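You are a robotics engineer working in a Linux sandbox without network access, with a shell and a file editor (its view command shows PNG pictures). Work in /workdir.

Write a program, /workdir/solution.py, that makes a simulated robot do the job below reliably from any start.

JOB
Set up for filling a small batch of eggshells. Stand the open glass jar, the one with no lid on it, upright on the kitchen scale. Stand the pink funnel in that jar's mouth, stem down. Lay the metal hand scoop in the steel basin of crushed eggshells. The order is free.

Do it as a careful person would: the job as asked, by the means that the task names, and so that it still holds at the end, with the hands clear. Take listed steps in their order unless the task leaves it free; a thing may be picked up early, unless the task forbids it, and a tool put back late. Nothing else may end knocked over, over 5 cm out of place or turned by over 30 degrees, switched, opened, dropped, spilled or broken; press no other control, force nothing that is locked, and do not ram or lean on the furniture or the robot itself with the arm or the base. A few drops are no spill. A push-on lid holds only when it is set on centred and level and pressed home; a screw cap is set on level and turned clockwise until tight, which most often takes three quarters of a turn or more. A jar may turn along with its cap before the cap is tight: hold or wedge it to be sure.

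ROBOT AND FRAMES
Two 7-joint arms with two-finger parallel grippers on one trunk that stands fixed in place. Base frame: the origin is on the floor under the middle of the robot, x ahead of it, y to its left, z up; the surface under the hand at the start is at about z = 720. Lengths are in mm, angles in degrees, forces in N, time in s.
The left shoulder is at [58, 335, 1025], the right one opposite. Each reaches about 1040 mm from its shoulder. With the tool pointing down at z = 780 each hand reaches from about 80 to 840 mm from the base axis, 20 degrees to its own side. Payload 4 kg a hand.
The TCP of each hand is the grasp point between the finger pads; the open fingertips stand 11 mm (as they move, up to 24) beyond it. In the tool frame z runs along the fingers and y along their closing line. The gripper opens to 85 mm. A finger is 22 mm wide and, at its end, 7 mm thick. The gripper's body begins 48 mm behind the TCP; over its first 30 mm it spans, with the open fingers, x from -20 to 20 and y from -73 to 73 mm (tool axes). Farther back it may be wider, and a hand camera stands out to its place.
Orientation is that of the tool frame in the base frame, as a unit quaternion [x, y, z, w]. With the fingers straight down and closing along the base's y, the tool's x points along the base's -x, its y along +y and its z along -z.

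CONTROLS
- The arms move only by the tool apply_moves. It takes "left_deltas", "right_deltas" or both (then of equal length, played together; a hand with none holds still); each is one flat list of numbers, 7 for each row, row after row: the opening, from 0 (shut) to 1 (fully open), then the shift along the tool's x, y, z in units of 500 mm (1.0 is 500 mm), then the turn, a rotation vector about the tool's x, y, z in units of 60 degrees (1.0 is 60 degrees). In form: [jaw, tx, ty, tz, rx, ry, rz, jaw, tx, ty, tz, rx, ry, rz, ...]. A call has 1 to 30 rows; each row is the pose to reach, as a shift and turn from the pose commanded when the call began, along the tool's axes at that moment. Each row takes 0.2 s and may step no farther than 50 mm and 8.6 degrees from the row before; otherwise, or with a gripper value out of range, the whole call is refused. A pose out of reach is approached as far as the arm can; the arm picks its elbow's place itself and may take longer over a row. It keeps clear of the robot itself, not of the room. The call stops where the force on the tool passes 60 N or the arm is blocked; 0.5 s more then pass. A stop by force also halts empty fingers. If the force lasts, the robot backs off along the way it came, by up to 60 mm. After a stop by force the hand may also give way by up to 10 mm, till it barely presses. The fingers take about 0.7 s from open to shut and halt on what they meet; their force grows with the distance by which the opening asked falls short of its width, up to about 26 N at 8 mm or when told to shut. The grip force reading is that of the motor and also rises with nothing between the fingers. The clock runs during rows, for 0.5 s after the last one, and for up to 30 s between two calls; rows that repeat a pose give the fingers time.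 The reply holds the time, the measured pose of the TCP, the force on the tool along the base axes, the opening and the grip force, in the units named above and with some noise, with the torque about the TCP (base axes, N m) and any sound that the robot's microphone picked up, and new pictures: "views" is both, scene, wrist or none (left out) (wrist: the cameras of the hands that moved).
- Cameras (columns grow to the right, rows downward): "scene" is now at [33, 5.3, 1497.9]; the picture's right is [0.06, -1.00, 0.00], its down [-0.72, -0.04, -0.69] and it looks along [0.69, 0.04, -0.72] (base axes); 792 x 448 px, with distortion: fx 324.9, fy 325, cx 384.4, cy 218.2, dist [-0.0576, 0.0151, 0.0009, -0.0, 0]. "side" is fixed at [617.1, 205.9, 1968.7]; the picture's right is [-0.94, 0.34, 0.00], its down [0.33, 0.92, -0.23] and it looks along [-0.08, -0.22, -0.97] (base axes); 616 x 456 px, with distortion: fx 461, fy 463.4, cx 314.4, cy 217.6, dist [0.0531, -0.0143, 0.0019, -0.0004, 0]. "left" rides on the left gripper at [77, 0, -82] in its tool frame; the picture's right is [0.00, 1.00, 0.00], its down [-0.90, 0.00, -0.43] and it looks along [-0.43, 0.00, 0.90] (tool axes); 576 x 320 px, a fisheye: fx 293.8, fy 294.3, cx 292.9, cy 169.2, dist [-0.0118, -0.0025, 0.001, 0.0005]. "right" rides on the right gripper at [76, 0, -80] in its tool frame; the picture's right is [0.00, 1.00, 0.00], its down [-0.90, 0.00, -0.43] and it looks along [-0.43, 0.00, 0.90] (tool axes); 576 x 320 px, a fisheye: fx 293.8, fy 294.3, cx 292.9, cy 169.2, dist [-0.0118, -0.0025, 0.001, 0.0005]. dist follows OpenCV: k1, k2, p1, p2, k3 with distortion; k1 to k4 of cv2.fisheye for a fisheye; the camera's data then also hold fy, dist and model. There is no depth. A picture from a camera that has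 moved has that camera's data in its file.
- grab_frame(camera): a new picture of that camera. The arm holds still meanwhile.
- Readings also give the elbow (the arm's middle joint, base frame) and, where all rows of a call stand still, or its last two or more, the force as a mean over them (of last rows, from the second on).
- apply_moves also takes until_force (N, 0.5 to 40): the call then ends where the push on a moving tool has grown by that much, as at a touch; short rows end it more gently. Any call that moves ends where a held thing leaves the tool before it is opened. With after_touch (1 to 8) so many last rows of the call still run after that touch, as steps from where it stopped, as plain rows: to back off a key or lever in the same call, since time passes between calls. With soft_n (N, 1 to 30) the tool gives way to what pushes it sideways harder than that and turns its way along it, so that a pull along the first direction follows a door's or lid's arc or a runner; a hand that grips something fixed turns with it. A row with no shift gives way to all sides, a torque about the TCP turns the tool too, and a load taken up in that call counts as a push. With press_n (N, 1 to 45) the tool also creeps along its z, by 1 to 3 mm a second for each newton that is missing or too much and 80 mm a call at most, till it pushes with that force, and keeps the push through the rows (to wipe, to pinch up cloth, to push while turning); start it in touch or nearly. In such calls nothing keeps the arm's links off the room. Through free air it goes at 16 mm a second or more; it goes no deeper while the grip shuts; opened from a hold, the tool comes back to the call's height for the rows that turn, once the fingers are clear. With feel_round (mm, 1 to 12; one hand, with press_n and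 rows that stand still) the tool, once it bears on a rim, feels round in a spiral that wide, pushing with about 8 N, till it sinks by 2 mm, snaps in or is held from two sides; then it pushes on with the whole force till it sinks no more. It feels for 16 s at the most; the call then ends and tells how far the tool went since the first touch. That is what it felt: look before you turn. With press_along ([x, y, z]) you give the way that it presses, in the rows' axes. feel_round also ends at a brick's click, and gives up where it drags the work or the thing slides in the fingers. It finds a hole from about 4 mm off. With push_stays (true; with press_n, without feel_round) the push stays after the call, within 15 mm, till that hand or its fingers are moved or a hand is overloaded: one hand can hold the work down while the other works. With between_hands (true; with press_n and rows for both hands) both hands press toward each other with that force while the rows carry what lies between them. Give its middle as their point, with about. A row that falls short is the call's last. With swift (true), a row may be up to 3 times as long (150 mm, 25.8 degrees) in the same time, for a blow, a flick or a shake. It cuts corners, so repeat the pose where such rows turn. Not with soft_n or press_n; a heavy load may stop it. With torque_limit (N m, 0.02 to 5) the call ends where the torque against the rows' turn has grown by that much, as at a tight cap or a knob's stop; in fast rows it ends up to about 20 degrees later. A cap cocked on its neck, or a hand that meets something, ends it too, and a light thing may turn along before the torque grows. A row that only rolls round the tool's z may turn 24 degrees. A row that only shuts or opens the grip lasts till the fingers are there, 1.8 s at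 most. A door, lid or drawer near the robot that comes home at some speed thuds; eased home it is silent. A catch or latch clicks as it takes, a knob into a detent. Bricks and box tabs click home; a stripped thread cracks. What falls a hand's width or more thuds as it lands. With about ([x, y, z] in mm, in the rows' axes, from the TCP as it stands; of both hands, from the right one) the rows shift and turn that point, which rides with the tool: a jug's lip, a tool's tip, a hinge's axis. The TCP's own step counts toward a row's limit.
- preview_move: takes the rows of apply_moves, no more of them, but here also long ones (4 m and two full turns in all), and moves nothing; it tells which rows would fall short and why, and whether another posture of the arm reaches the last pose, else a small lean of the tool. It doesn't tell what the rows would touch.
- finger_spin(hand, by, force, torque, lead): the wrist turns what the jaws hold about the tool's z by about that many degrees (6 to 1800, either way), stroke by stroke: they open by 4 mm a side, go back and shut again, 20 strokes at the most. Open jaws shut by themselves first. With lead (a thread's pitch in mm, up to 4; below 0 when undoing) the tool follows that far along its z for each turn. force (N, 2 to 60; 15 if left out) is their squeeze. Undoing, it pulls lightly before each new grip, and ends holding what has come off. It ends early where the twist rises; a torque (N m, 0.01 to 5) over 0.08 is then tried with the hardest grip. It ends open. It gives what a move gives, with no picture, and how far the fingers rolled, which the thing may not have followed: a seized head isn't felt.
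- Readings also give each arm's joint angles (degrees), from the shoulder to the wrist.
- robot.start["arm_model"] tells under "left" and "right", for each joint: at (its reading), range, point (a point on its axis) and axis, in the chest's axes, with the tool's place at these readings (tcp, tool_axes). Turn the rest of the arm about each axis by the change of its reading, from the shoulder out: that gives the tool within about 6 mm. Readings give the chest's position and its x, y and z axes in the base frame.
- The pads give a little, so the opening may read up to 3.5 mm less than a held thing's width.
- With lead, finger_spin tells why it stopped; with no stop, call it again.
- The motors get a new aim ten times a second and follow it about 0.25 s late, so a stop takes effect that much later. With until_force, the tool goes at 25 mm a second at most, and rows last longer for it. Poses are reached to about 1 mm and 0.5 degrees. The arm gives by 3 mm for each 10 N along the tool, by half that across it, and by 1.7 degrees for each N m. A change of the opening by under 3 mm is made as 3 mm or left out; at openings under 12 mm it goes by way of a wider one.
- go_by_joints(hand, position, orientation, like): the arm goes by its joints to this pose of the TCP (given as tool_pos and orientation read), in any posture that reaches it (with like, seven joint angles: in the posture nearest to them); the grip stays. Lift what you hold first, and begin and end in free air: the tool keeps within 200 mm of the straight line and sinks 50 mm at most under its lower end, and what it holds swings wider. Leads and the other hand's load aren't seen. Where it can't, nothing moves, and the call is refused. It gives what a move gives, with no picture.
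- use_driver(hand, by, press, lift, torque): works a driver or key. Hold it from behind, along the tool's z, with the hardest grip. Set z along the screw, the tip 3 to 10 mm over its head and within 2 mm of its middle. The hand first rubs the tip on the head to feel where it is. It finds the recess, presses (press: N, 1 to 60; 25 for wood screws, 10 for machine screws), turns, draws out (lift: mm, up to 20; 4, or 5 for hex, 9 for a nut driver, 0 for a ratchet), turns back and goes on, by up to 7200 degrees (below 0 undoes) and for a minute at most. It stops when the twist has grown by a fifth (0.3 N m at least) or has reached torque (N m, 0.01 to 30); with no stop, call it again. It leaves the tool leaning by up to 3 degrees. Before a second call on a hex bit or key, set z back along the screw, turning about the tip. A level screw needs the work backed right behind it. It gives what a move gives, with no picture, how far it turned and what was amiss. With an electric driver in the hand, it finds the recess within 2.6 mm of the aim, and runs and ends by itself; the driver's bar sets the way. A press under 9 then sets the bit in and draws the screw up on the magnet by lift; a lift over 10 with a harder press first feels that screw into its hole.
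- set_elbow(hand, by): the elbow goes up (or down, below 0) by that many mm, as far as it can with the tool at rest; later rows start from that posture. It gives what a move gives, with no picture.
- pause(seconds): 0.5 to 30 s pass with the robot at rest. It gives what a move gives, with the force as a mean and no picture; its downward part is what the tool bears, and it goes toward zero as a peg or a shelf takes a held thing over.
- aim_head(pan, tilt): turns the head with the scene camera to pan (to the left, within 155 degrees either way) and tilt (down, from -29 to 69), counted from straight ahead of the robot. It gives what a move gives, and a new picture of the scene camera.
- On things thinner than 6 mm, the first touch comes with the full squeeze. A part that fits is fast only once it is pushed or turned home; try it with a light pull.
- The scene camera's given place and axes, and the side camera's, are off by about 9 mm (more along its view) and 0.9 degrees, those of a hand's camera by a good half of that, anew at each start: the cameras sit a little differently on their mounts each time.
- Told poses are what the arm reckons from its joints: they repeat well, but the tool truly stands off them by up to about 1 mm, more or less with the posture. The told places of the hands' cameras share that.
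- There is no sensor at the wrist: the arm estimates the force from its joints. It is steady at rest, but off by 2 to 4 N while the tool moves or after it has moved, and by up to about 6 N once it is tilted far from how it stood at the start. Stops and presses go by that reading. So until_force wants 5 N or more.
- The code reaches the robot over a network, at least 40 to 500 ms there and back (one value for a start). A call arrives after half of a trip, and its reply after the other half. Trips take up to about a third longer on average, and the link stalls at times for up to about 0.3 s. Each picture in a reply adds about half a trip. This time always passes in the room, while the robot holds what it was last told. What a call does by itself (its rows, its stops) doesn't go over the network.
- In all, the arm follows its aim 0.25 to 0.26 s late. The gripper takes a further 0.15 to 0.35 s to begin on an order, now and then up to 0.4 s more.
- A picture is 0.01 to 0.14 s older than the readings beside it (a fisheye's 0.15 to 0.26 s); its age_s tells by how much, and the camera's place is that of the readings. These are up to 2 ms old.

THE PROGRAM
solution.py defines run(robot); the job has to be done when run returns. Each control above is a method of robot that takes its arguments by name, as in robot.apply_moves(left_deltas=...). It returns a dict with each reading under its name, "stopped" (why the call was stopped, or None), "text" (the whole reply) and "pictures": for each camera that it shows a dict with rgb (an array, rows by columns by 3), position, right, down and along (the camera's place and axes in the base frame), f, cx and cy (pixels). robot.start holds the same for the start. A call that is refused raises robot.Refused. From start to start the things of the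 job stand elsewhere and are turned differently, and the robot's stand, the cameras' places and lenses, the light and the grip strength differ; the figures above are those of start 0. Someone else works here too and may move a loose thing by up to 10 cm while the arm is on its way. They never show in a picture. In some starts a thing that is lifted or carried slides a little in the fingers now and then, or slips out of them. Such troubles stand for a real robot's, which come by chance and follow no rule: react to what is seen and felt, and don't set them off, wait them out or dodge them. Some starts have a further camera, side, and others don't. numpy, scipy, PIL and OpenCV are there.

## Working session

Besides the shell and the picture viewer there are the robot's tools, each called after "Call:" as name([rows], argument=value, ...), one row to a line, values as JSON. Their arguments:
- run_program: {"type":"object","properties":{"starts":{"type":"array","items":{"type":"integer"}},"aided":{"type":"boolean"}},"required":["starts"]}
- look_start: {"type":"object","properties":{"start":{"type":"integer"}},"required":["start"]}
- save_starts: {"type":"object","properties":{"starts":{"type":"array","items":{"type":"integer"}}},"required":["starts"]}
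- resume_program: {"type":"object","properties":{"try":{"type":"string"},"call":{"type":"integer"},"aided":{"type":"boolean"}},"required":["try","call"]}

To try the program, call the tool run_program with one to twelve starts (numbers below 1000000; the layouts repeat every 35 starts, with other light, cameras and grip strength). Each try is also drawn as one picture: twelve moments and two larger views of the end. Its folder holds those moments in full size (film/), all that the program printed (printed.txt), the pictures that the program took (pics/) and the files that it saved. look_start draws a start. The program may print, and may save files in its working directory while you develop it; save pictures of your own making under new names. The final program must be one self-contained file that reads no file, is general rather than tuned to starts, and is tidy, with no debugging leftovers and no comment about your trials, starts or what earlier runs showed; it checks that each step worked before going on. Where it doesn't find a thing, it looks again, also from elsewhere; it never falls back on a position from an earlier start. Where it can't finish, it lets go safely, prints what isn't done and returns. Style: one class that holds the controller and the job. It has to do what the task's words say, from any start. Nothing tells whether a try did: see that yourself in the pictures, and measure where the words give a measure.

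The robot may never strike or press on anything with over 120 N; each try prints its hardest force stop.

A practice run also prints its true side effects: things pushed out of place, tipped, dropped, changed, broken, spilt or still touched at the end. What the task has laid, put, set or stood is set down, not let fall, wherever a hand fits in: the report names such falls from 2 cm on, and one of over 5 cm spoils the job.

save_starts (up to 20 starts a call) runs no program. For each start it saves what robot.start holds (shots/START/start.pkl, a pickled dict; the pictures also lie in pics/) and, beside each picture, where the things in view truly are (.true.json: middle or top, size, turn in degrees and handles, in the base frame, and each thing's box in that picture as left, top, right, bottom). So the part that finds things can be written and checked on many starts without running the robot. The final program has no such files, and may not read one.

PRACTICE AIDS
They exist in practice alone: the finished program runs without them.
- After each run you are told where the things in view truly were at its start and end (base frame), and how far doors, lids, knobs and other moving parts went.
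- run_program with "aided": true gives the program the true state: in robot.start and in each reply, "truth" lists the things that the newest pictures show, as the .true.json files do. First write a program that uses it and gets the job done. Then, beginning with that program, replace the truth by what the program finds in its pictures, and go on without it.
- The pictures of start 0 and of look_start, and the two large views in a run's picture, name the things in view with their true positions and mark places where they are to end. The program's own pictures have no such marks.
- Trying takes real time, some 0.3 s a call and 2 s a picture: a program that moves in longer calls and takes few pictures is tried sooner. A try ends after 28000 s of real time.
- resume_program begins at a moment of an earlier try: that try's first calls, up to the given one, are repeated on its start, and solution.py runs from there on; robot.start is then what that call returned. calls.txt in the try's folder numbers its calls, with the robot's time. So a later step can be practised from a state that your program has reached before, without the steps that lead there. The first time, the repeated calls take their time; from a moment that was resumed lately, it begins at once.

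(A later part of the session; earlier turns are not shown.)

View /workdir/v.png

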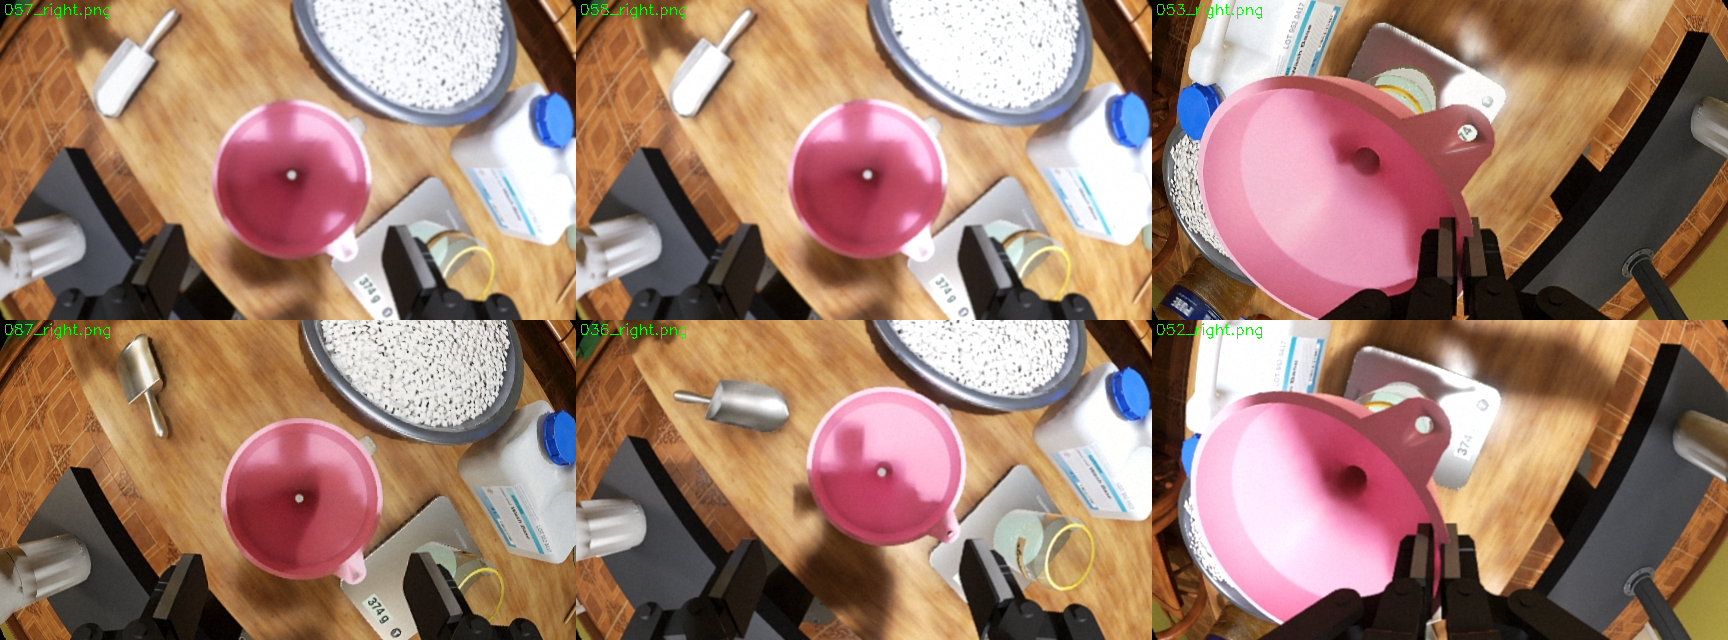

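```bash
cd /workdir && cat dev/core.py
```

```text
"""Stand the open jar on the scale, stand the pink funnel in it, lay the scoop in the basin.

Things are found by fitting outline models to pictures: roughly with the head camera,
then exactly with the camera of the hand that is to take them.
Lengths are in mm and angles in degrees. A thing's pose is (x, y, z, yaw, pitch, roll);
the tool's is a place and a matrix whose columns are its axes.
"""
import itertools

import cv2
import numpy as np
from scipy.spatial.transform import Rotation

TABLE = 720.0
PAN = TABLE + 18            # top of the scale
JAR_NECK = 144              # gold ring above the jar's foot
JAR_HEIGHT = 158
FUNNEL_LENGTH = 141
FUNNEL_IN_JUG = TABLE + 184     # height of the funnel's rim
FUNNEL_IN_JAR = PAN + 220
JUG_TOP = TABLE + 145
BASIN_RADIUS = 181
BASIN_TOP = TABLE + 106
HEAP_TOP = TABLE + 135
HANDLE = TABLE + 25         # axis of the scoop's handle

UP = np.array([0.0, 0.0, 1.0])
SIDE = {"left": 1, "right": -1}
SHOULDER = {hand: np.array([60.0, 335.0 * side, 1025.0]) for hand, side in SIDE.items()}
UPPER_ARM, FOREARM, WRIST = 420.7, 314.4, 309.5
LIGHT, RED, YELLOW = range(3)   # channels of shades()


# Geometry

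def spin(axis, angle):
    return Rotation.from_euler(axis, angle, degrees=True).as_matrix()


def way(angle):
    return spin("z", angle)[:, 0]


def bearing(vector):
    return np.degrees(np.arctan2(vector[1], vector[0]))


def wrap(angle):
    return (angle + 180) % 360 - 180


def span(a, b):
    """Distance seen from above."""
    return np.linalg.norm(np.asarray(a)[..., :2] - np.asarray(b)[..., :2], axis=-1)


def at_height(place, z):
    return np.array([place[0], place[1], z], float)


def pose_at(place, z):
    return np.array([place[0], place[1], z, 0, 0, 0], float)


def axes_of(poses):
    return Rotation.from_euler("ZYX", poses[..., 3:], degrees=True).as_matrix()


def tilt_of(pose):
    return np.degrees(np.arccos(np.clip(axes_of(pose)[2, 2], -1, 1)))


def aim(heading, lean=0):
    """Tool axes with the fingers down and the camera toward the heading, leaning that way."""
    return spin("z", heading) @ np.diag([1.0, -1.0, -1.0]) @ spin("y", lean)


def posture(hand, place, axes):
    """Joint angles with the elbow up, and the distance from the shoulder to the wrist."""
    arm = place - WRIST * axes[:, 2] - SHOULDER[hand]
    reach = np.linalg.norm(arm)
    elbow, inner, slope = np.degrees(np.arccos(np.clip([
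        (reach ** 2 - UPPER_ARM ** 2 - FOREARM ** 2) / (2 * UPPER_ARM * FOREARM),
        (reach ** 2 + UPPER_ARM ** 2 - FOREARM ** 2) / (2 * UPPER_ARM * reach),
        arm[2] / reach], -1, 1)))
    forearm = spin("z", bearing(arm)) @ spin("y", slope - inner + elbow)
    wrist = Rotation.from_matrix(forearm.T @ axes @ spin("z", 180))
    swing, bend, roll = wrist.as_euler("ZYZ", degrees=True)
    side = SIDE[hand]
    return [-side * bearing(arm), slope - inner, 0, elbow, side * swing, bend, side * roll], reach


def strain(hand, place, axes):
    """0 for an easy tool pose, about 1 near the limits of the arm."""
    (*_, swing, bend, roll), reach = posture(hand, place, axes)
    return max((reach - 660) / 62, (330 - reach) / 65, (bend - 95) / 17, (35 - bend) / 20,
               (abs(roll) - 130) / 35, (abs(swing) - 45) / 35, 0)


def within_reach(hand, place, axes):
    """The place, drawn toward the shoulder as far as the arm's length needs."""
    arm = place - WRIST * axes[:, 2] - SHOULDER[hand]
    spare = np.sqrt(max(710 ** 2 - arm[2] ** 2, 0)) - np.hypot(*arm[:2])
    return place + min(spare, 0) * way(bearing(arm))


# Fitting models to pictures

def shades(rgb):
    """For each pixel the logarithms of its brightness, of red / green and of green / blue."""
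    log = np.log(cv2.GaussianBlur(rgb.astype(np.float32), (0, 0), 0.6) + 12)
    return np.dstack([log.mean(2), log[..., 0] - log[..., 1], log[..., 1] - log[..., 2]])


def as_view(picture, shift=0):
    return dict(picture, position=picture["position"] + shift, shades=shades(picture["rgb"]),
                axes=np.c_[picture["right"], picture["down"], picture["along"]])


def project(view, points):
    x, y, z = np.moveaxis((points - view["position"]) @ view["axes"], -1, 0)
    k = view["dist"]
    if view["model"] == "fisheye":
        radius = np.hypot(x, y) + 1e-9
        angle = np.arctan2(radius, z)
        q = angle * angle
        scale = angle * (1 + q * (k[0] + q * (k[1] + q * (k[2] + q * k[3])))) / radius
        u, v = x * scale, y * scale
    else:
        x, y = x / np.maximum(z, 1), y / np.maximum(z, 1)
        q = x * x + y * y
        scale = 1 + np.minimum(q, 4) * (k[0] + np.minimum(q, 4) * (k[1] + k[4] * q))
        u = x * scale + 2 * k[2] * x * y + k[3] * (q + 2 * x * x)
        v = y * scale + 2 * k[3] * x * y + k[2] * (q + 2 * y * y)
    return np.stack([view["cx"] + view["f"] * u, view["cy"] + view["fy"] * v], -1)


def sample(view, points):
    """The shades seen at these points, channel first; NaN outside the picture."""
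    pixels = np.clip(project(view, points), -9, 9999).astype(np.float32)
    seen = cv2.remap(view["shades"], pixels.reshape(len(points), -1, 2), None, cv2.INTER_LINEAR,
                     borderMode=cv2.BORDER_CONSTANT, borderValue=(np.nan,) * 3)
    return np.moveaxis(seen.reshape(points.shape), -1, 0)


def rate(view, model, poses):
    """How well the picture agrees with the model at each pose, up to 1.

    A model is a list of (weight, cue, points). The cue judges the shades at one, two
    or three rows of points: on a face, on both sides of an edge, or across a line.
    """
    scores = np.zeros(len(poses))
    for first in range(0, len(poses), 2000):
        some = poses[first:first + 2000]
        turned = axes_of(some).transpose(0, 2, 1)
        for weight, cue, rows in model:
            marks = cue(*(sample(view, row @ turned + some[:, None, :3]) for row in rows))
            in_view = np.maximum(np.isfinite(marks).sum(1), 0.6 * marks.shape[1])
            scores[first:first + 2000] += weight * np.nansum(marks, 1) / in_view
    return scores / sum(part[0] for part in model)


def lattice(centre, reach, step):
    """Poses within reach of the centre; both are given for the leading coordinates only."""
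    lines = [[value] for value in centre]
    for k, (far, pitch) in enumerate(zip(reach, step)):
        if far:
            lines[k] = centre[k] + pitch * np.arange(-(far // pitch), far // pitch + 1)
    return np.stack(np.meshgrid(*lines, indexing="ij"), -1).reshape(-1, len(centre))


def climb(view, model, pose, step, halvings):
    """The best pose near this one and its score."""
    offsets = lattice(np.zeros(6), step, step)
    for _ in range(halvings):
        for _ in range(8):
            scores = rate(view, model, pose + offsets)
            best = offsets[scores.argmax()]
            pose = pose + best
            if not best.any():
                break
        offsets = offsets / 2
    return pose, scores.max()


def search(view, build, poses, step):
    """The best fit of a model, starting from the most promising of these poses."""
    rough = build(4)
    if len(poses) > 5000:
        faces = rate(view, rough[:1], poses)
        poses = poses[np.argsort(-faces)[:max(5000, len(poses) // 8)]]
    scores = rate(view, rough, poses)
    fits = []
    for _ in range(4):
        best = poses[scores.argmax()]
        fits.append(climb(view, rough, best, step, 2))
        scores[(span(poses, best) < 20) & (abs(wrap(poses[:, 3] - best[3])) < 30)] = -1
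    pose, score = max(fits, key=lambda fit: fit[1])
    pixel = np.linalg.norm(pose[:3] - view["position"]) / view["f"]
    fine = build(np.clip(1.6 * pixel, 1.2, 4))
    return climb(view, fine[1:], pose, np.array(step) / 2, 4)[0], score


# Cues

def soft(value, knee):
    return value / (abs(value) + knee)


def ramp(value, low, high):
    return np.clip((value - low) / (high - low), 0, 1)


def unlike(a, b):
    return np.sqrt((a[LIGHT] - b[LIGHT]) ** 2 / 4 + ((a[RED:] - b[RED:]) ** 2).sum(0))


def warmth(shade):
    return shade[RED] + shade[YELLOW]


def teal(shade):
    return (ramp(abs(shade[RED] + 0.145), 0.265, 0.105) * ramp(shade[YELLOW], -0.06, 0)
            * ramp(shade[YELLOW], 0.5, 0.3) * ramp(shade[LIGHT], 3.8, 4.3))


def steel(shade):
    return (ramp(warmth(shade), 0.55, 0.25) * ramp(warmth(shade), -0.3, -0.12)
            * ramp(shade[YELLOW], -0.14, -0.07) * ramp(shade[LIGHT], 3.2, 3.8))


def white(shade):
    return ramp(abs(warmth(shade)), 0.3, 0.12) * ramp(shade[LIGHT], 4.4, 5)


def pink(shade):
    return (ramp(shade[RED] - 3 * shade[YELLOW], 0.1, 0.4) * ramp(shade[YELLOW], 0.08, 0)
            * ramp(shade[RED], 0, 0.12))


def teal_edge(inside, outside):
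    return soft(outside[RED] - inside[RED], 0.1)


def steel_edge(inside, outside):
    return (0.6 * soft(warmth(outside) - warmth(inside), 0.2)
            + 0.4 * soft(unlike(inside, outside), 0.2))


def pink_edge(inside, outside):
    return (0.7 * soft(outside[YELLOW] - inside[YELLOW], 0.12)
            + 0.3 * soft(unlike(inside, outside), 0.2))


def dark_edge(inside, outside, knee=0.3):
    return soft(outside[LIGHT] - inside[LIGHT], knee)


def gold_line(inside, line, outside):
    gold = [shade[YELLOW] - 1.3 * shade[RED] for shade in (inside, line, outside)]
    ridge = unlike(line, (inside + outside) / 2) - unlike(inside, outside) / 2
    return (soft(gold[1] - np.maximum(gold[0], gold[2]), 0.1) + soft(ridge, 0.1)) / 2


# Models; gap is how far the points lie to either side of an edge

def rings(radii, z, count=48):
    angles = np.arange(count) * 2 * np.pi / count
    return np.array([np.c_[r * np.cos(angles), r * np.sin(angles), np.full(count, z)]
                     for r in radii])


def disc(radius, z):
    return np.concatenate([rings([radius], z, 14), rings([radius / 2], z, 7)], 1)


def border(corners, gap, count):
    """Points inside and outside of a line that runs anticlockwise as seen from above."""
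    corners = np.array(corners, float)
    sides = np.diff(corners, axis=0)
    on = corners[:-1] + (np.arange(count)[:, None, None] + 0.5) / count * sides
    out = np.cross(sides, UP)
    out *= gap / np.linalg.norm(out, axis=1)[:, None]
    return np.array([on - out, on + out]).reshape(2, -1, 3)


def mirrored(half):
    return np.r_[half, np.array(half)[::-1] * [1, -1, 1]]


def jar_model(gap):
    """From its foot: the teal bottom and the bare gold thread, which a lid would hide."""
    return [(1, teal, disc(32, 10)),
            (1.5, teal_edge, rings([46.5 - gap, 46.5 + gap], 10)),
            (3, gold_line, rings([35.5 - gap, 38, 40.5 + gap], JAR_NECK))]


def scale_model(gap):
    """From the middle of the pan; the display takes up the near end of the top."""
    face = [[x, y, 0] for x in range(-110, 80, 37) for y in (-65, -22, 22, 65)]
    corners = [[-127, -84, 0], [91, -84, 0], [91, 84, 0], [-127, 84, 0], [-127, -84, 0]]
    return [(1, steel, np.array([face], float)), (3, steel_edge, border(corners, gap, 14))]


def funnel_model(gap):
    """From the middle of its rim: the pink bowl, the lip and the dark throat."""
    return [(1, pink, disc(50, 0)),
            (3, pink_edge, rings([71.2 - gap, 71.2 + gap], 0, 64)),
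            (1, dark_edge, rings([9 - gap, 11 + gap], -76, 16))]


def basin_model(gap):
    """From its foot: the white heap, the steel rim and the edges of both."""
    rim = BASIN_TOP - TABLE
    return [(1, white, disc(100, rim + 4)),
            (1, steel, rings([165], rim)),
            (2, steel_edge, rings([178 - gap, 178 + gap], rim)),
            (2, dark_edge, rings([150 + gap, 142 - gap], rim - 15))]


def scoop_model(gap):
    """From the middle of its length, level with the handle, which lies along +x."""
    bowl = [[22, 10, 2], [22, 37, 2], [-30, 39, 7], [-75, 38.5, 0], [-95, 32, -12],
            [-108, 10, -19]]
    handle = [[28, -6.8, 0], [50, -7.3, 0], [75, -9, 0], [100, -9.3, 0], [109, -4, 0]]
    face = ([[x, y, -5] for x in (-80, -55, -30, -5) for y in (-20, 0, 20)]
            + [[x, 0, 0] for x in range(30, 105, 12)])
    return [(1, steel, np.array([face], float)),
            (2, steel_edge, border(mirrored(bowl), gap, 4)),
            (2, steel_edge, border(mirrored(handle), gap, 4))]


def finger_model(gap):
    """The tips of the fully open fingers in the tool frame, as the hand camera sees them."""
    share = np.linspace(0.15, 0.85, 10)[:, None]
    rows = []
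    for side in (-1, 1):
        corners = np.array([[9.6, 49.8, 10], [9.6, 42.8, 10], [-9.6, 42.8, 10],
                            [-9.6, 42.8, -20]]) * [1, side, 1]
        outward = gap * np.array([[0.9, 0, 0.43], [0, -side, 0], [0, -side, 0]])
        for a, b, out in zip(corners, corners[1:], outward):
            rows.append([a + (b - a) * share - out, a + (b - a) * share + out])
    return [(1, lambda inside, outside: dark_edge(inside, outside, 1.0), np.concatenate(rows, 1))]


# For each thing: its model, the pitch of a search, the steps of a fit, the least score.
THINGS = {
    "scale": (scale_model, [10, 10, 0, 10], [5, 5, 0, 3], 0.45),
    "jar": (jar_model, [5, 5], [3, 3], 0.3),
    "funnel": (funnel_model, [8, 8], [4, 4, 0, 0, 3, 3], 0.42),
    "hanging funnel": (funnel_model, [8, 8], [4, 4, 4, 0, 3, 3], 0.36),
    "basin": (basin_model, [10, 10], [5, 5], 0.4),
    "scoop": (scoop_model, [8, 8, 0, 10], [4, 4, 0, 4, 0, 8], 0.36),
}


def find(view, name, centres, reach):
    """The pose of the thing within reach of one of the centres, or None if it is not there."""
    build, pitch, step, least = THINGS[name]
    poses = np.concatenate([lattice(centre, reach, pitch) for centre in np.atleast_2d(centres)])
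    pose, score = search(view, build, poses, step)
    return pose if score >= least else None


class Job:
    """The arms and cameras of the robot, and the three steps that they carry out.

    A step raises RuntimeError where something is not as it should be. The hand then
    puts back what it still holds and withdraws, and the step begins with a new look.
    """

    ATTEMPTS = 5

    def __init__(self, robot):
        self.robot = robot
        self.now = dict(robot.start)
        self.jaw = dict.fromkeys(SIDE, 1.0)
        self.load = dict.fromkeys(SIDE)
        self.mount = {hand: np.zeros(3) for hand in SIDE}
        self.fingers = {}
        for hand in SIDE:
            place, axes = self.tool(hand)
            view = as_view(robot.start["pictures"][hand], -place)
            self.fingers[hand] = dict(view, position=axes.T @ view["position"],
                                      axes=axes.T @ view["axes"])
        self.head_error = np.zeros(3)
        self.pan = self.jar = self.jug = self.basin = self.bare_heap = None

    # Arms

    def call(self, control, **arguments):
        reply = getattr(self.robot, control)(**arguments)
        self.now.update(reply)
        return reply

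    def tool(self, hand):
        return (np.array(self.now[hand + "_tool_pos"], float),
                Rotation.from_quat(self.now[hand + "_orientation"]).as_matrix())
< truncated lines 400-482 >
...ce, axes)[0]])

    def rise(self, hand, z):
        place, axes = self.tool(hand)
        if place[2] < z - 45:
            self.move(hand, place + 40 * UP, step=10)
        if place[2] < z:
            self.move(hand, within_reach(hand, at_height(place, z), axes), step=25)

    def withdraw(self, hand):
        """Put back what the hand holds, the way it came, and take the hand clear."""
        if self.load[hand]:
            try:
                trail = self.load[hand]["trail"][::-1] if self.holds(hand) else []
                for place, axes in trail:
                    self.move(hand, place, axes, step=5, turn=3, touch=8)
            finally:
                self.release(hand)
        self.rise(hand, FUNNEL_IN_JAR + 50)
        self.jaw[hand] = 1.0
        self.move(hand, *self.home(hand))

    # Cameras

    def survey(self, pan=0, tilt=52):
        reply = self.call("aim_head", pan=pan, tilt=tilt)
        return as_view(reply["pictures"]["scene"], -self.head_error)

    def look(self, hand):
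        picture = self.robot.grab_frame(camera=hand)["pictures"][hand]
        return as_view(picture, self.tool(hand)[1] @ self.mount[hand])

    def look_down(self, hand, target, z, swing=0):
        """A picture of the target from above, with the TCP at height z.

        The open fingers show in it, and where they show tells how the camera sits.
        """
        heading = bearing(target[:3] - SHOULDER[hand]) + swing
        axes = aim(heading, np.clip((span(target, SHOULDER[hand]) - 330) / 8, 5, 25))
        sight = axes @ self.fingers[hand]["axes"][:, 2]
        offset = axes @ self.fingers[hand]["position"]
        place = target[:3] + sight * (z + offset[2] - target[2]) / sight[2] - offset
        self.rise(hand, z - 20)
        self.jaw[hand] = 1.0
        self.move(hand, within_reach(hand, place, axes), axes)
        if self.now[hand + "_opening"] < 84.5:
            self.set_jaw(hand, 1.0)
        view = self.look(hand)
        fingers = self.fingers[hand]
        fingers["shades"] = np.maximum(fingers["shades"], view["shades"])
        shifts = lattice(np.zeros(6), [21] * 3, [1.5] * 3)
        shift = shifts[rate(fingers, finger_model(1.5), shifts).argmax()]
        mount = -climb(fingers, finger_model(0.6), shift, [1, 1, 1], 4)[0][:3]
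        view["position"] += self.tool(hand)[1] @ (mount - self.mount[hand])
        self.mount[hand] = mount
        return view

    def viewpoints(self, hand):
        """Pictures of the table from one place after another, for as long as they are wanted."""
        yield self.survey()
        yield self.survey(20 * SIDE[hand], 58)
        for x, y in ((450, 450), (700, 400), (650, 50), (420, 100)):
            yield self.look_down(hand, np.array([x, y * SIDE[hand], TABLE]), 1130)

    def locate(self, hand, name, middle, heights, reach, z):
        """Find a thing at one of these heights, then measure it with the TCP above it at z."""
        for view in self.viewpoints(hand):
            rough = find(view, name, [pose_at(middle, height) for height in heights], reach)
            for swing in () if rough is None else (0, 35):
                pose = find(self.look_down(hand, rough, z + swing, swing), name,
                            [pose_at(rough, height) for height in heights],
                            [120, 120, *reach[2:]])
                if pose is not None:
                    return pose
        raise RuntimeError(f"the {name} is not to be seen")

    def close_in(self, hand, name, pose, stance, stages, reach):
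        """Bring the fingers round a thing in stages, and look at each whether it is still there.

        stance gives the tool's pose for taking the thing. A stage is a height above
        that pose and how far the thing may then seem to be from where it was last seen.
        """
        for height, tolerance in stages:
            place, axes = stance(pose)
            if height == stages[0][0]:
                self.move(hand, within_reach(hand, place + height * UP, axes), axes)
            else:
                self.feel_to(hand, place + height * UP, axes)
            seen = find(self.look(hand), name, pose, reach)
            if seen is None or span(stance(seen)[0], place) > tolerance:
                raise RuntimeError(f"the {name} is no longer where it was")
            pose = seen if height else pose
        return pose

    # The jar

    def find_scale(self):
        rough = find(self.survey(), "scale", pose_at([600, 0], PAN), [350, 700, 0, 20])
        self.pan = self.locate("right", "scale", [600, 0], [PAN], [350, 700, 0, 20], 1010)
        if rough is not None and span(rough, self.pan) < 50:
            self.head_error += (rough - self.pan)[:3]

    def jar_stance(self, jar):
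        lean = np.clip((span(jar, SHOULDER["right"]) - 480) / 8, 0, 25)
        axes = aim(bearing(jar[:3] - SHOULDER["right"]), lean)
        return jar[:3] + JAR_NECK * UP - 12 * axes[:, 2], axes

    def stand_jar(self):
        hand = "right"
        if self.pan is None:
            self.find_scale()
        jar = find(self.survey(), "jar", pose_at(self.pan, PAN), [70, 70])
        if jar is not None:
            jar = find(self.look_down(hand, jar, 1010), "jar", jar, [40, 40])
        if jar is None:
            jar = self.locate(hand, "jar", [600, -200], [TABLE], [350, 550], 1000)
        if jar[2] == TABLE or span(jar, self.pan) > 15:
            jar = self.close_in(hand, "jar", jar, self.jar_stance,
                                [(60, 12), (26, 4), (0, 4)], [20, 20])
            self.grasp(hand, "jar", (66, 80))
            self.carry_jar(hand, jar)
            self.rise(hand, PAN + JAR_HEIGHT + 35)
            jar = find(self.look(hand), "jar", pose_at(self.pan, PAN), [30, 30])
            if jar is None or span(jar, self.pan) > 15:
                raise RuntimeError("the jar does not stand in the middle of the pan")
        self.jar = jar

    def carry_jar(self, hand, jar):
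        """Carry it low, in front of what stands behind the scale, and set it on the pan."""
        place, axes = self.tool(hand)
        turn = spin("z", bearing(self.pan[:3] - SHOULDER[hand]) - bearing(axes[:, 1]) - 90)
        goal = self.pan[:3] + turn @ (place - jar[:3])
        carry = goal[2] + 22
        self.move(hand, at_height(place, carry), step=10)
        if place[0] > goal[0] + 20:
            self.move(hand, np.array([goal[0], place[1], carry]), step=20)
        self.move(hand, at_height(goal, carry), turn @ axes, step=20, turn=5)
        if not self.feel_to(hand, goal - 7 * UP, slack=20, step=2):
            raise RuntimeError("the jar did not meet the pan")
        self.release(hand)

    # The funnel

    def stand_funnel(self):
        hand = "right"
        if self.jar is None:
            raise RuntimeError("there is no jar on the scale for it")
        funnel = self.locate(hand, "funnel", [550, 0], [FUNNEL_IN_JUG, FUNNEL_IN_JAR],
                             [250, 400], 1050)
        if self.seated(funnel):
            return
        if self.jug is None and span(funnel, self.jar) > 100:
            self.jug = funnel[:3]
        side = self.pinch_side(self.look(hand), funnel, bearing(SHOULDER[hand] - funnel[:3]))

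        def stance(funnel):
            axes = axes_of(funnel)
            return funnel[:3] + axes @ (66 * way(side) + 8 * UP), axes @ aim(side + 90)

        self.jaw[hand] = 0.3
        funnel = self.close_in(hand, "funnel", funnel, stance,
                               [(100, 15), (40, 6), (0, 8)], [16, 16])
        self.grasp(hand, "funnel", (2, 10))
        self.carry_funnel(hand, funnel, side)
        self.rise(hand, FUNNEL_IN_JAR + 100)
        funnel = find(self.look(hand), "funnel", pose_at(self.jar, FUNNEL_IN_JAR), [32, 32])
        if funnel is None or not self.seated(funnel):
            raise RuntimeError("the funnel does not stand straight in the jar")

    def seated(self, funnel):
        return span(funnel, self.jar) < 15 and funnel[2] == FUNNEL_IN_JAR and tilt_of(funnel) < 11

    def pinch_side(self, view, funnel, wanted):
        """The bearing of a stretch of the rim near the wanted one and clear of the tab."""
        beyond = rings([81], 0, 72) @ axes_of(funnel).T + funnel[:3]
        tab = np.nan_to_num(pink(sample(view, beyond)))[0]
        sides = wanted + np.array([0, -10, 10, -20, 20, -30, 30, -40, 40])
        near = abs(wrap(sides[:, None] - 5 * np.arange(72))) < 22
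        return sides[np.argmin(np.round(near @ tab))]

    def carry_funnel(self, hand, funnel, side):
        """Lift it out, see how it hangs, and lower it upright into the jar's mouth."""
        place, axes = self.tool(hand)
        rim = axes.T @ (funnel[:3] - place)
        carry = PAN + JAR_HEIGHT + FUNNEL_LENGTH + 33
        self.move(hand, place + 60 * UP, step=10)
        self.move(hand, within_reach(hand, place + 140 * UP, axes), step=12)
        over = aim(side + 90 + wrap(bearing(self.jar[:3] - SHOULDER[hand])
                                    - bearing(funnel[:3] - SHOULDER[hand])))
        above = at_height(self.jar[:3] - over @ rim, carry)
        self.move(hand, within_reach(hand, at_height(place + (above - place) / 3, carry), axes),
                  step=15)
        self.move(hand, above, over, step=15, turn=5)
        place, axes = self.tool(hand)
        hanging = find(self.look(hand), "hanging funnel", np.r_[place + axes @ rim, 0, 0, 0],
                       [16, 16])
        if hanging is None or tilt_of(hanging) > 25:
            raise RuntimeError("the funnel hangs askew")
        upright = axes_of(hanging).T
        goal = at_height(self.jar, FUNNEL_IN_JAR) + upright @ (place - hanging[:3])
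        self.move(hand, at_height(goal, carry), upright @ axes, step=10, turn=3)
        self.feel_to(hand, goal + 20 * UP)
        self.feel_to(hand, goal, slack=12, step=2)
        self.release(hand)

    # The scoop

    def lay_scoop(self):
        hand = "left"
        if self.basin is None:
            self.bare_heap = self.survey()
            self.basin = self.locate(hand, "basin", [700, 100], [TABLE], [300, 500], 1010)
            self.withdraw(hand)
        elif self.scoop_lies_in_basin():
            return
        scoop = self.locate(hand, "scoop", [500, 400], [HANDLE], [280, 360, 0, 180], 980)
        hold, goal, goal_axes = self.plan_scoop(hand, scoop)

        def stance(scoop):
            return scoop[:3] + 42 * way(scoop[3]) + 4 * UP, spin("z", scoop[3]) @ hold

        self.jaw[hand] = 0.6
        self.close_in(hand, "scoop", scoop, stance,
                      [(190, 15), (100, 10), (45, 6), (0, 8)], [16, 16, 0, 10])
        self.grasp(hand, "scoop", (11, 23))
        place = self.tool(hand)[0]
        carry = JUG_TOP + 60
        self.move(hand, place + 30 * UP, step=10)
        self.move(hand, at_height(place, carry), step=20)
        self.move(hand, at_height((place + goal) / 2, carry), goal_axes, step=20, turn=6)
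        self.move(hand, at_height(goal, HEAP_TOP + 40), step=20)
        self.feel_to(hand, at_height(goal, HEAP_TOP + 10), slack=15)
        if not self.feel_to(hand, at_height(goal, BASIN_TOP - 30), slack=70, step=2):
            raise RuntimeError("the scoop did not meet the eggshells")
        self.load[hand]["jaw"] = 0.5
        self.release(hand)
        self.withdraw(hand)
        if not self.scoop_lies_in_basin():
            raise RuntimeError("the scoop does not lie in the basin")

    def plan_scoop(self, hand, scoop):
        """How to hold the scoop (tool axes in its frame) and the tool's pose for laying it down.

        It is to lie across the near slope of the heap, where it is lowest in the basin.
        """
        grip = scoop[:3] + 42 * way(scoop[3]) + 4 * UP
        near = bearing(SHOULDER[hand] - self.basin[:3])
        plans = []
        for flip, lean, slope, across in itertools.product(
                (1, -1), (0, 10, 20, -15), range(-30, 61, 15), (-90, 90)):
            hold = aim(90 + 90 * flip, lean * flip)
            take, lay = spin("z", scoop[3]) @ hold, spin("z", near + slope + across) @ hold
            goal = self.basin[:3] + 76 * way(near + slope) + 48 * way(near + slope + across)
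            effort = max(strain(hand, grip, take), strain(hand, grip + 170 * UP, take),
                         strain(hand, at_height(goal, BASIN_TOP - 25), lay),
                         strain(hand, at_height(goal, HEAP_TOP + 40), lay))
            cost = (effort ** 2 + abs(lean) / (60 if lean > 0 else 25) + abs(slope) / 300
                    + max(15 - self.clearance(grip, take), 0) / 4)
            plans.append((cost, hold, goal, lay))
        return min(plans, key=lambda plan: plan[0])[1:]

    def clearance(self, place, axes):
        """How far the fingers, knuckles and camera of a hand stay from the jug and the basin."""
        balls = np.array([[0, 32, 10, 13], [0, -32, 10, 13], [0, 50, -50, 24], [0, -50, -50, 24],
                          [80, 0, -85, 32]])
        centres = place + balls[:, :3] @ axes.T
        posts = [(self.basin, BASIN_RADIUS, BASIN_TOP)]
        if self.jug is not None:
            posts.append((self.jug, 68, JUG_TOP))
        return min((np.maximum(span(centres, post) - radius, centres[:, 2] - top)
                    - balls[:, 3]).min() for post, radius, top in posts)

    def scoop_lies_in_basin(self):
        """Whether a patch of the scoop's size, well inside the rim, differs from the bare heap."""
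        points = lattice(at_height(self.basin, BASIN_TOP + 10), [200, 200], [4, 4])
        before, after = (np.array([cv2.GaussianBlur(channel, (0, 0), 1.5) for channel in
                                   sample(view, points.reshape(101, 101, 3))])
                         for view in (self.bare_heap, self.survey()))
        change = after - before
        change -= np.nanmedian(change, axis=(1, 2), keepdims=True)
        patch = points[(unlike(change, np.zeros_like(change)) > 0.09).ravel()]
        return len(patch) * 4 * 4 > 3500 and span(patch.mean(0), self.basin) < 125

    # The job

    def attempt(self, step, hand):
        """Repeat a step until it has worked; tell whether it has."""
        for _ in range(self.ATTEMPTS):
            try:
                step()
                self.withdraw(hand)
                return True
            except (RuntimeError, self.robot.Refused) as trouble:
                print(f"{step.__name__}: {trouble}")
                self.withdraw(hand)
        return False

    def run(self):
        for hand in ("right", "left"):
            self.unfold(hand)
        steps = [(self.stand_jar, "right", "the jar is not on the scale"),
                 (self.stand_funnel, "right", "the funnel is not in the jar"),
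                 (self.lay_scoop, "left", "the scoop is not in the basin")]
        left_undone = [words for step, hand, words in steps if not self.attempt(step, hand)]
        print("Not done: " + "; ".join(left_undone) if left_undone else "Done.")


def run(robot):
    Job(robot).run()
```

```bash
cd /workdir && cat dev/shim.py && cat dev/data.py && cat dev/tf.py && ls dev runs | head -120
```

```text
# ---- development logging
import pickle as _pk
_f=open('dbg.txt','w'); np.set_printoptions(precision=1,suppress=True,linewidth=200)
def _log(*a): print(*a,file=_f,flush=True)
_truth={}; _n=[0]
def _wrapcall(robot):
    class P:
        Refused=robot.Refused; start=robot.start
        def __getattr__(s,name):
            def g(**k):
                r=getattr(robot,name)(**k); _n[0]+=1
                for t in r.get('truth',[]) or []: _truth[t['name']]=t
                return r
            return g
    return P()
def _held(self,hand):
    L=self.load[hand]; t=L and _truth.get({'jar':'strained jar','scoop':'hand scoop'}.get(L['name'],L['name']))
    return ['HELD',np.array(t['centre'])-self.tool(hand)[0],t['tilt'],t['foot_top_z'][0]] if t else []
_move=Job.move
def _m(self,hand,place,axes=None,**k):
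    try: return _move(self,hand,place,axes,**k)
    finally:
        n=self.now; _log(f"  [{_n[0]}] t{n['time']} {hand[0]} to",np.round(place),'err',self.tool(hand)[0]-place,'F',n[hand+'_wrist_force'],'o',n[hand+'_opening'],'J',np.round(n[hand+'_joint angles']).astype(int),k.get('touch') or '',(n['stopped'] or '')[:70],n.get('sound') or '',*_held(self,hand))
Job.move=_m
_search=search
_T={'jar_model':'strained jar','scoop_model':'hand scoop','funnel_model':'funnel','basin_model':'steel basin','scale_model':'kitchen scale pan'}
def search(view,build,poses,step):
    p,s=_search(view,build,poses,step); t=_truth.get(_T.get(build.__name__),{})
    _log(f"FIND [{_n[0]}]",build.__name__[:-6],view['model'][:4],p,f"{s:.2f}",*([t.get('centre',t.get('top')),t.get('yaw'),t.get('tilt')] if t else []))
    return p,s
_print=print
_set=Job.set_jaw
def _s(self,hand,jaw): _set(self,hand,jaw); _log(f"  [{_n[0]}] jaw",hand,jaw,self.now[hand+'_opening'],self.now[hand+'_grasp_force'],*_held(self,hand))
Job.set_jaw=_s
def run(robot):
    j=Job(_wrapcall(robot)); j.run(); _log('mount',j.mount,'head',j.head_error,'time',j.now['time'])
import glob,pickle,os,sys,numpy as np,cv2,json
sys.path.insert(0,'/workdir/dev')
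from cam import load
def frames(run):
    """list of (camera name, picture dict, truth, readings, file)"""
    d='/workdir/runs/'+run; log=pickle.load(open(d+'/log.pkl','rb'))
    files={c:sorted(glob.glob(f'{d}/pics/*_{c}.png')) for c in('scene','left','right','side')}; k={c:0 for c in files}; out=[]
    for pics,truth,rd in log:
        for c,p in pics.items():
            f=files[c][k[c]]; k[c]+=1; p=dict(p); p['rgb']=cv2.imread(f)[:,:,::-1].copy(); out.append((c,p,truth,rd,f))
    return out
RUNS=sorted(os.path.basename(os.path.dirname(f)) for f in glob.glob('/workdir/runs/008*/log.pkl'))
if __name__=='__main__':
    for i,(c,p,t,rd,f) in enumerate(frames('008_start14')):
        print(i,c,f[-14:],rd.get(c+'_tool_pos'),rd.get(c+'_opening'))
    print({k:(v if k!='rgb' else v.shape) for k,v in p.items()})
    print(t['hand scoop'],t['funnel'])
from calib import toolcam,calibrate
from scipy.spatial.transform import Rotation as Rot
def calframes(run):
    F=frames(run); fix={}
    for c,p,t,rd,f in F:
        if c in('left','right'):
            P=np.array(rd[c+'_tool_pos']);R=Rot.from_quat(rd[c+'_orientation']).as_matrix()
            if c not in fix:
                c0=toolcam(p,P,R); fix[c]=calibrate(c0,p['rgb'].max(2))[0]
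            v=fix[c]; p['position']=p['position']+R@v[:3]; Q=R@Rot.from_rotvec(v[3:],degrees=True).as_matrix()@R.T
            for k in('right','down','along'): p[k]=Q@p[k]
    return F
from data import *; from vis import *; import time
np.set_printoptions(precision=0,suppress=True,linewidth=200)
def way(a): return np.array([np.cos(np.radians(a)),np.sin(np.radians(a)),0])
for r in RUNS:
    F=calframes(r); R=[f for f in F if f[0]=='right']; o=[]
    for i in(10,12,14,15,17,18):
        c,p,t,rd,f=R[i]; p['shades']=shades(p['rgb']); s=t['funnel']
        c=np.array(s['centre'])-11.5*way(s['yaw']); j=np.r_[c[:2],c[2]+70.5,0,0,0]
        q=climb([p],funnel_model(3)[1:],j,[4,4,4,0,2,2],2)[0]; q,sc=climb([p],funnel_model(1.2)[1:],q,[2,2,2,0,1,1],4)
        mid=q[:3]-70.5*turn(q)[:,2]
        o.append(f"{mid-c} {np.hypot(*q[4:]):.0f}/{s['tilt']}")
    print(r[-2:],*o,flush=True)
dev:
a1.py
a2.py
base.py
calib.py
cam.py
col.py
core.py
data.py
e1.py
e2.py
e3.py
he.py
kin.py
mont.py
shim.py
sum.py
t.py
tb.py
tc.py
tf.py
tj.py
tj2.py
ts.py
tscene.py
vis.py

runs:
003_start0
004_start11
005_start9
006_start0
006_start1
006_start2
006_start3
007_start10
007_start12
007_start13
007_start4
007_start5
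007_start6
007_start7
007_start8
008_start14
008_start15
008_start16
008_start17
008_start18
008_start19
008_start20
008_start21
008_start24
008_start25
008_start27
008_start29
009_start0
009_start19
010_start0
010_start1
010_start15
010_start19
010_start21
010_start24
010_start29
010_start7
```

```bash
cd /workdir && sed -n 385,490p dev/core.py
```

```text
                                      axes=axes.T @ view["axes"])
        self.head_error = np.zeros(3)
        self.pan = self.jar = self.jug = self.basin = self.bare_heap = None

    # Arms

    def call(self, control, **arguments):
        reply = getattr(self.robot, control)(**arguments)
        self.now.update(reply)
        return reply

    def tool(self, hand):
        return (np.array(self.now[hand + "_tool_pos"], float),
                Rotation.from_quat(self.now[hand + "_orientation"]).as_matrix())

    def path(self, hand, place, axes, step, turn):
        """Tool poses along a straight line, turning the way that keeps the wrist unwound."""
        def heading(place, axes):
            outward = bearing(place - WRIST * axes[:, 2] - SHOULDER[hand])
            return outward + wrap(bearing(axes[:, 1]) + 90 - outward)

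        start, start_axes = self.tool(hand)
        first, last = heading(start, start_axes), heading(place, axes)
        lean = spin("z", -first) @ start_axes
        change = Rotation.from_matrix(lean.T @ spin("z", -last) @ axes).as_rotvec(degrees=True)
        count = int(np.ceil(max(np.linalg.norm(place - start) / step,
                                (abs(last - first) + np.linalg.norm(change)) / turn, 1)))
        return [(start + (place - start) * share,
                 spin("z", first + (last - first) * share) @ lean
                 @ Rotation.from_rotvec(change * share, degrees=True).as_matrix())
                for share in np.arange(1, count + 1) / count]

    def move(self, hand, place, axes=None, step=40, turn=8, touch=None):
        """Take the tool to a pose. With touch (N), tell whether it met something on the way."""
        if self.load[hand]:
            self.load[hand]["trail"].append(self.tool(hand))
        poses = self.path(hand, place, self.tool(hand)[1] if axes is None else axes, step, turn)
        poses.append(poses[-1])
        options = {"until_force": touch} if touch else {}
        for first in range(0, len(poses), 20):
            here, frame = self.tool(hand)
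            rows = [[self.jaw[hand], *(frame.T @ (to - here) / 500),
                     *(Rotation.from_matrix(frame.T @ turned).as_rotvec(degrees=True) / 60)]
                    for to, turned in poses[first:first + 20]]
            options[hand + "_deltas"] = np.ravel(rows).tolist()
            stopped = self.call("apply_moves", **options)["stopped"]
            if self.load[hand] and not self.holds(hand):
                raise RuntimeError(f"the {self.load[hand]['name']} slipped from the fingers")
            if stopped and touch:
                return True
            if stopped:
                raise RuntimeError(f"the {hand} arm was {stopped}")
        if np.linalg.norm(self.tool(hand)[0] - place) > 10:
            raise RuntimeError(f"the {hand} arm fell short of its aim")
        return False

    def feel_to(self, hand, place, axes=None, slack=3, step=4):
        """Move gently to a pose; a touch is allowed within slack of it only."""
        start = self.tool(hand)[0]
        back = 4 * (start - place) / max(np.linalg.norm(start - place), 4)
        for _ in range(3):
            touched = self.move(hand, place, axes, step=step, touch=5)
            here = self.tool(hand)[0]
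            if not touched or np.linalg.norm(here - place) <= slack:
                return touched
            self.move(hand, here + back)
        raise RuntimeError(f"something is in the way of the {hand} hand")

    def set_jaw(self, hand, jaw):
        self.jaw[hand] = jaw
        self.call("apply_moves", **{hand + "_deltas": [jaw, 0, 0, 0, 0, 0, 0] * 5})

    def grasp(self, hand, name, widths):
        self.load[hand] = {"name": name, "widths": widths, "jaw": self.jaw[hand], "trail": []}
        self.set_jaw(hand, 0.0)
        if not self.holds(hand):
            self.release(hand)
            raise RuntimeError(f"the fingers did not close on the {name}")

    def holds(self, hand):
        least, most = self.load[hand]["widths"]
        return least <= self.now[hand + "_opening"] <= most

    def release(self, hand):
        load, self.load[hand] = self.load[hand], None
        self.set_jaw(hand, load["jaw"])

    def home(self, hand):
        place = np.array([330.0, 450.0 * SIDE[hand], 1100.0])
        return place, aim(bearing(place - SHOULDER[hand]))

    def unfold(self, hand):
        """Bring the arm beside the table's middle, with the elbow up and the wrist unwound."""
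        place, axes = self.home(hand)
        self.call("go_by_joints", hand=hand, position=place.tolist(),
                  orientation=Rotation.from_matrix(axes).as_quat().tolist(),
                  like=[float(angle) for angle in posture(hand, place, axes)[0]])

    def rise(self, hand, z):
        place, axes = self.tool(hand)
        if place[2] < z - 45:
            self.move(hand, place + 40 * UP, step=10)
        if place[2] < z:
            self.move(hand, within_reach(hand, at_height(place, z), axes), step=25)

    def withdraw(self, hand):
```

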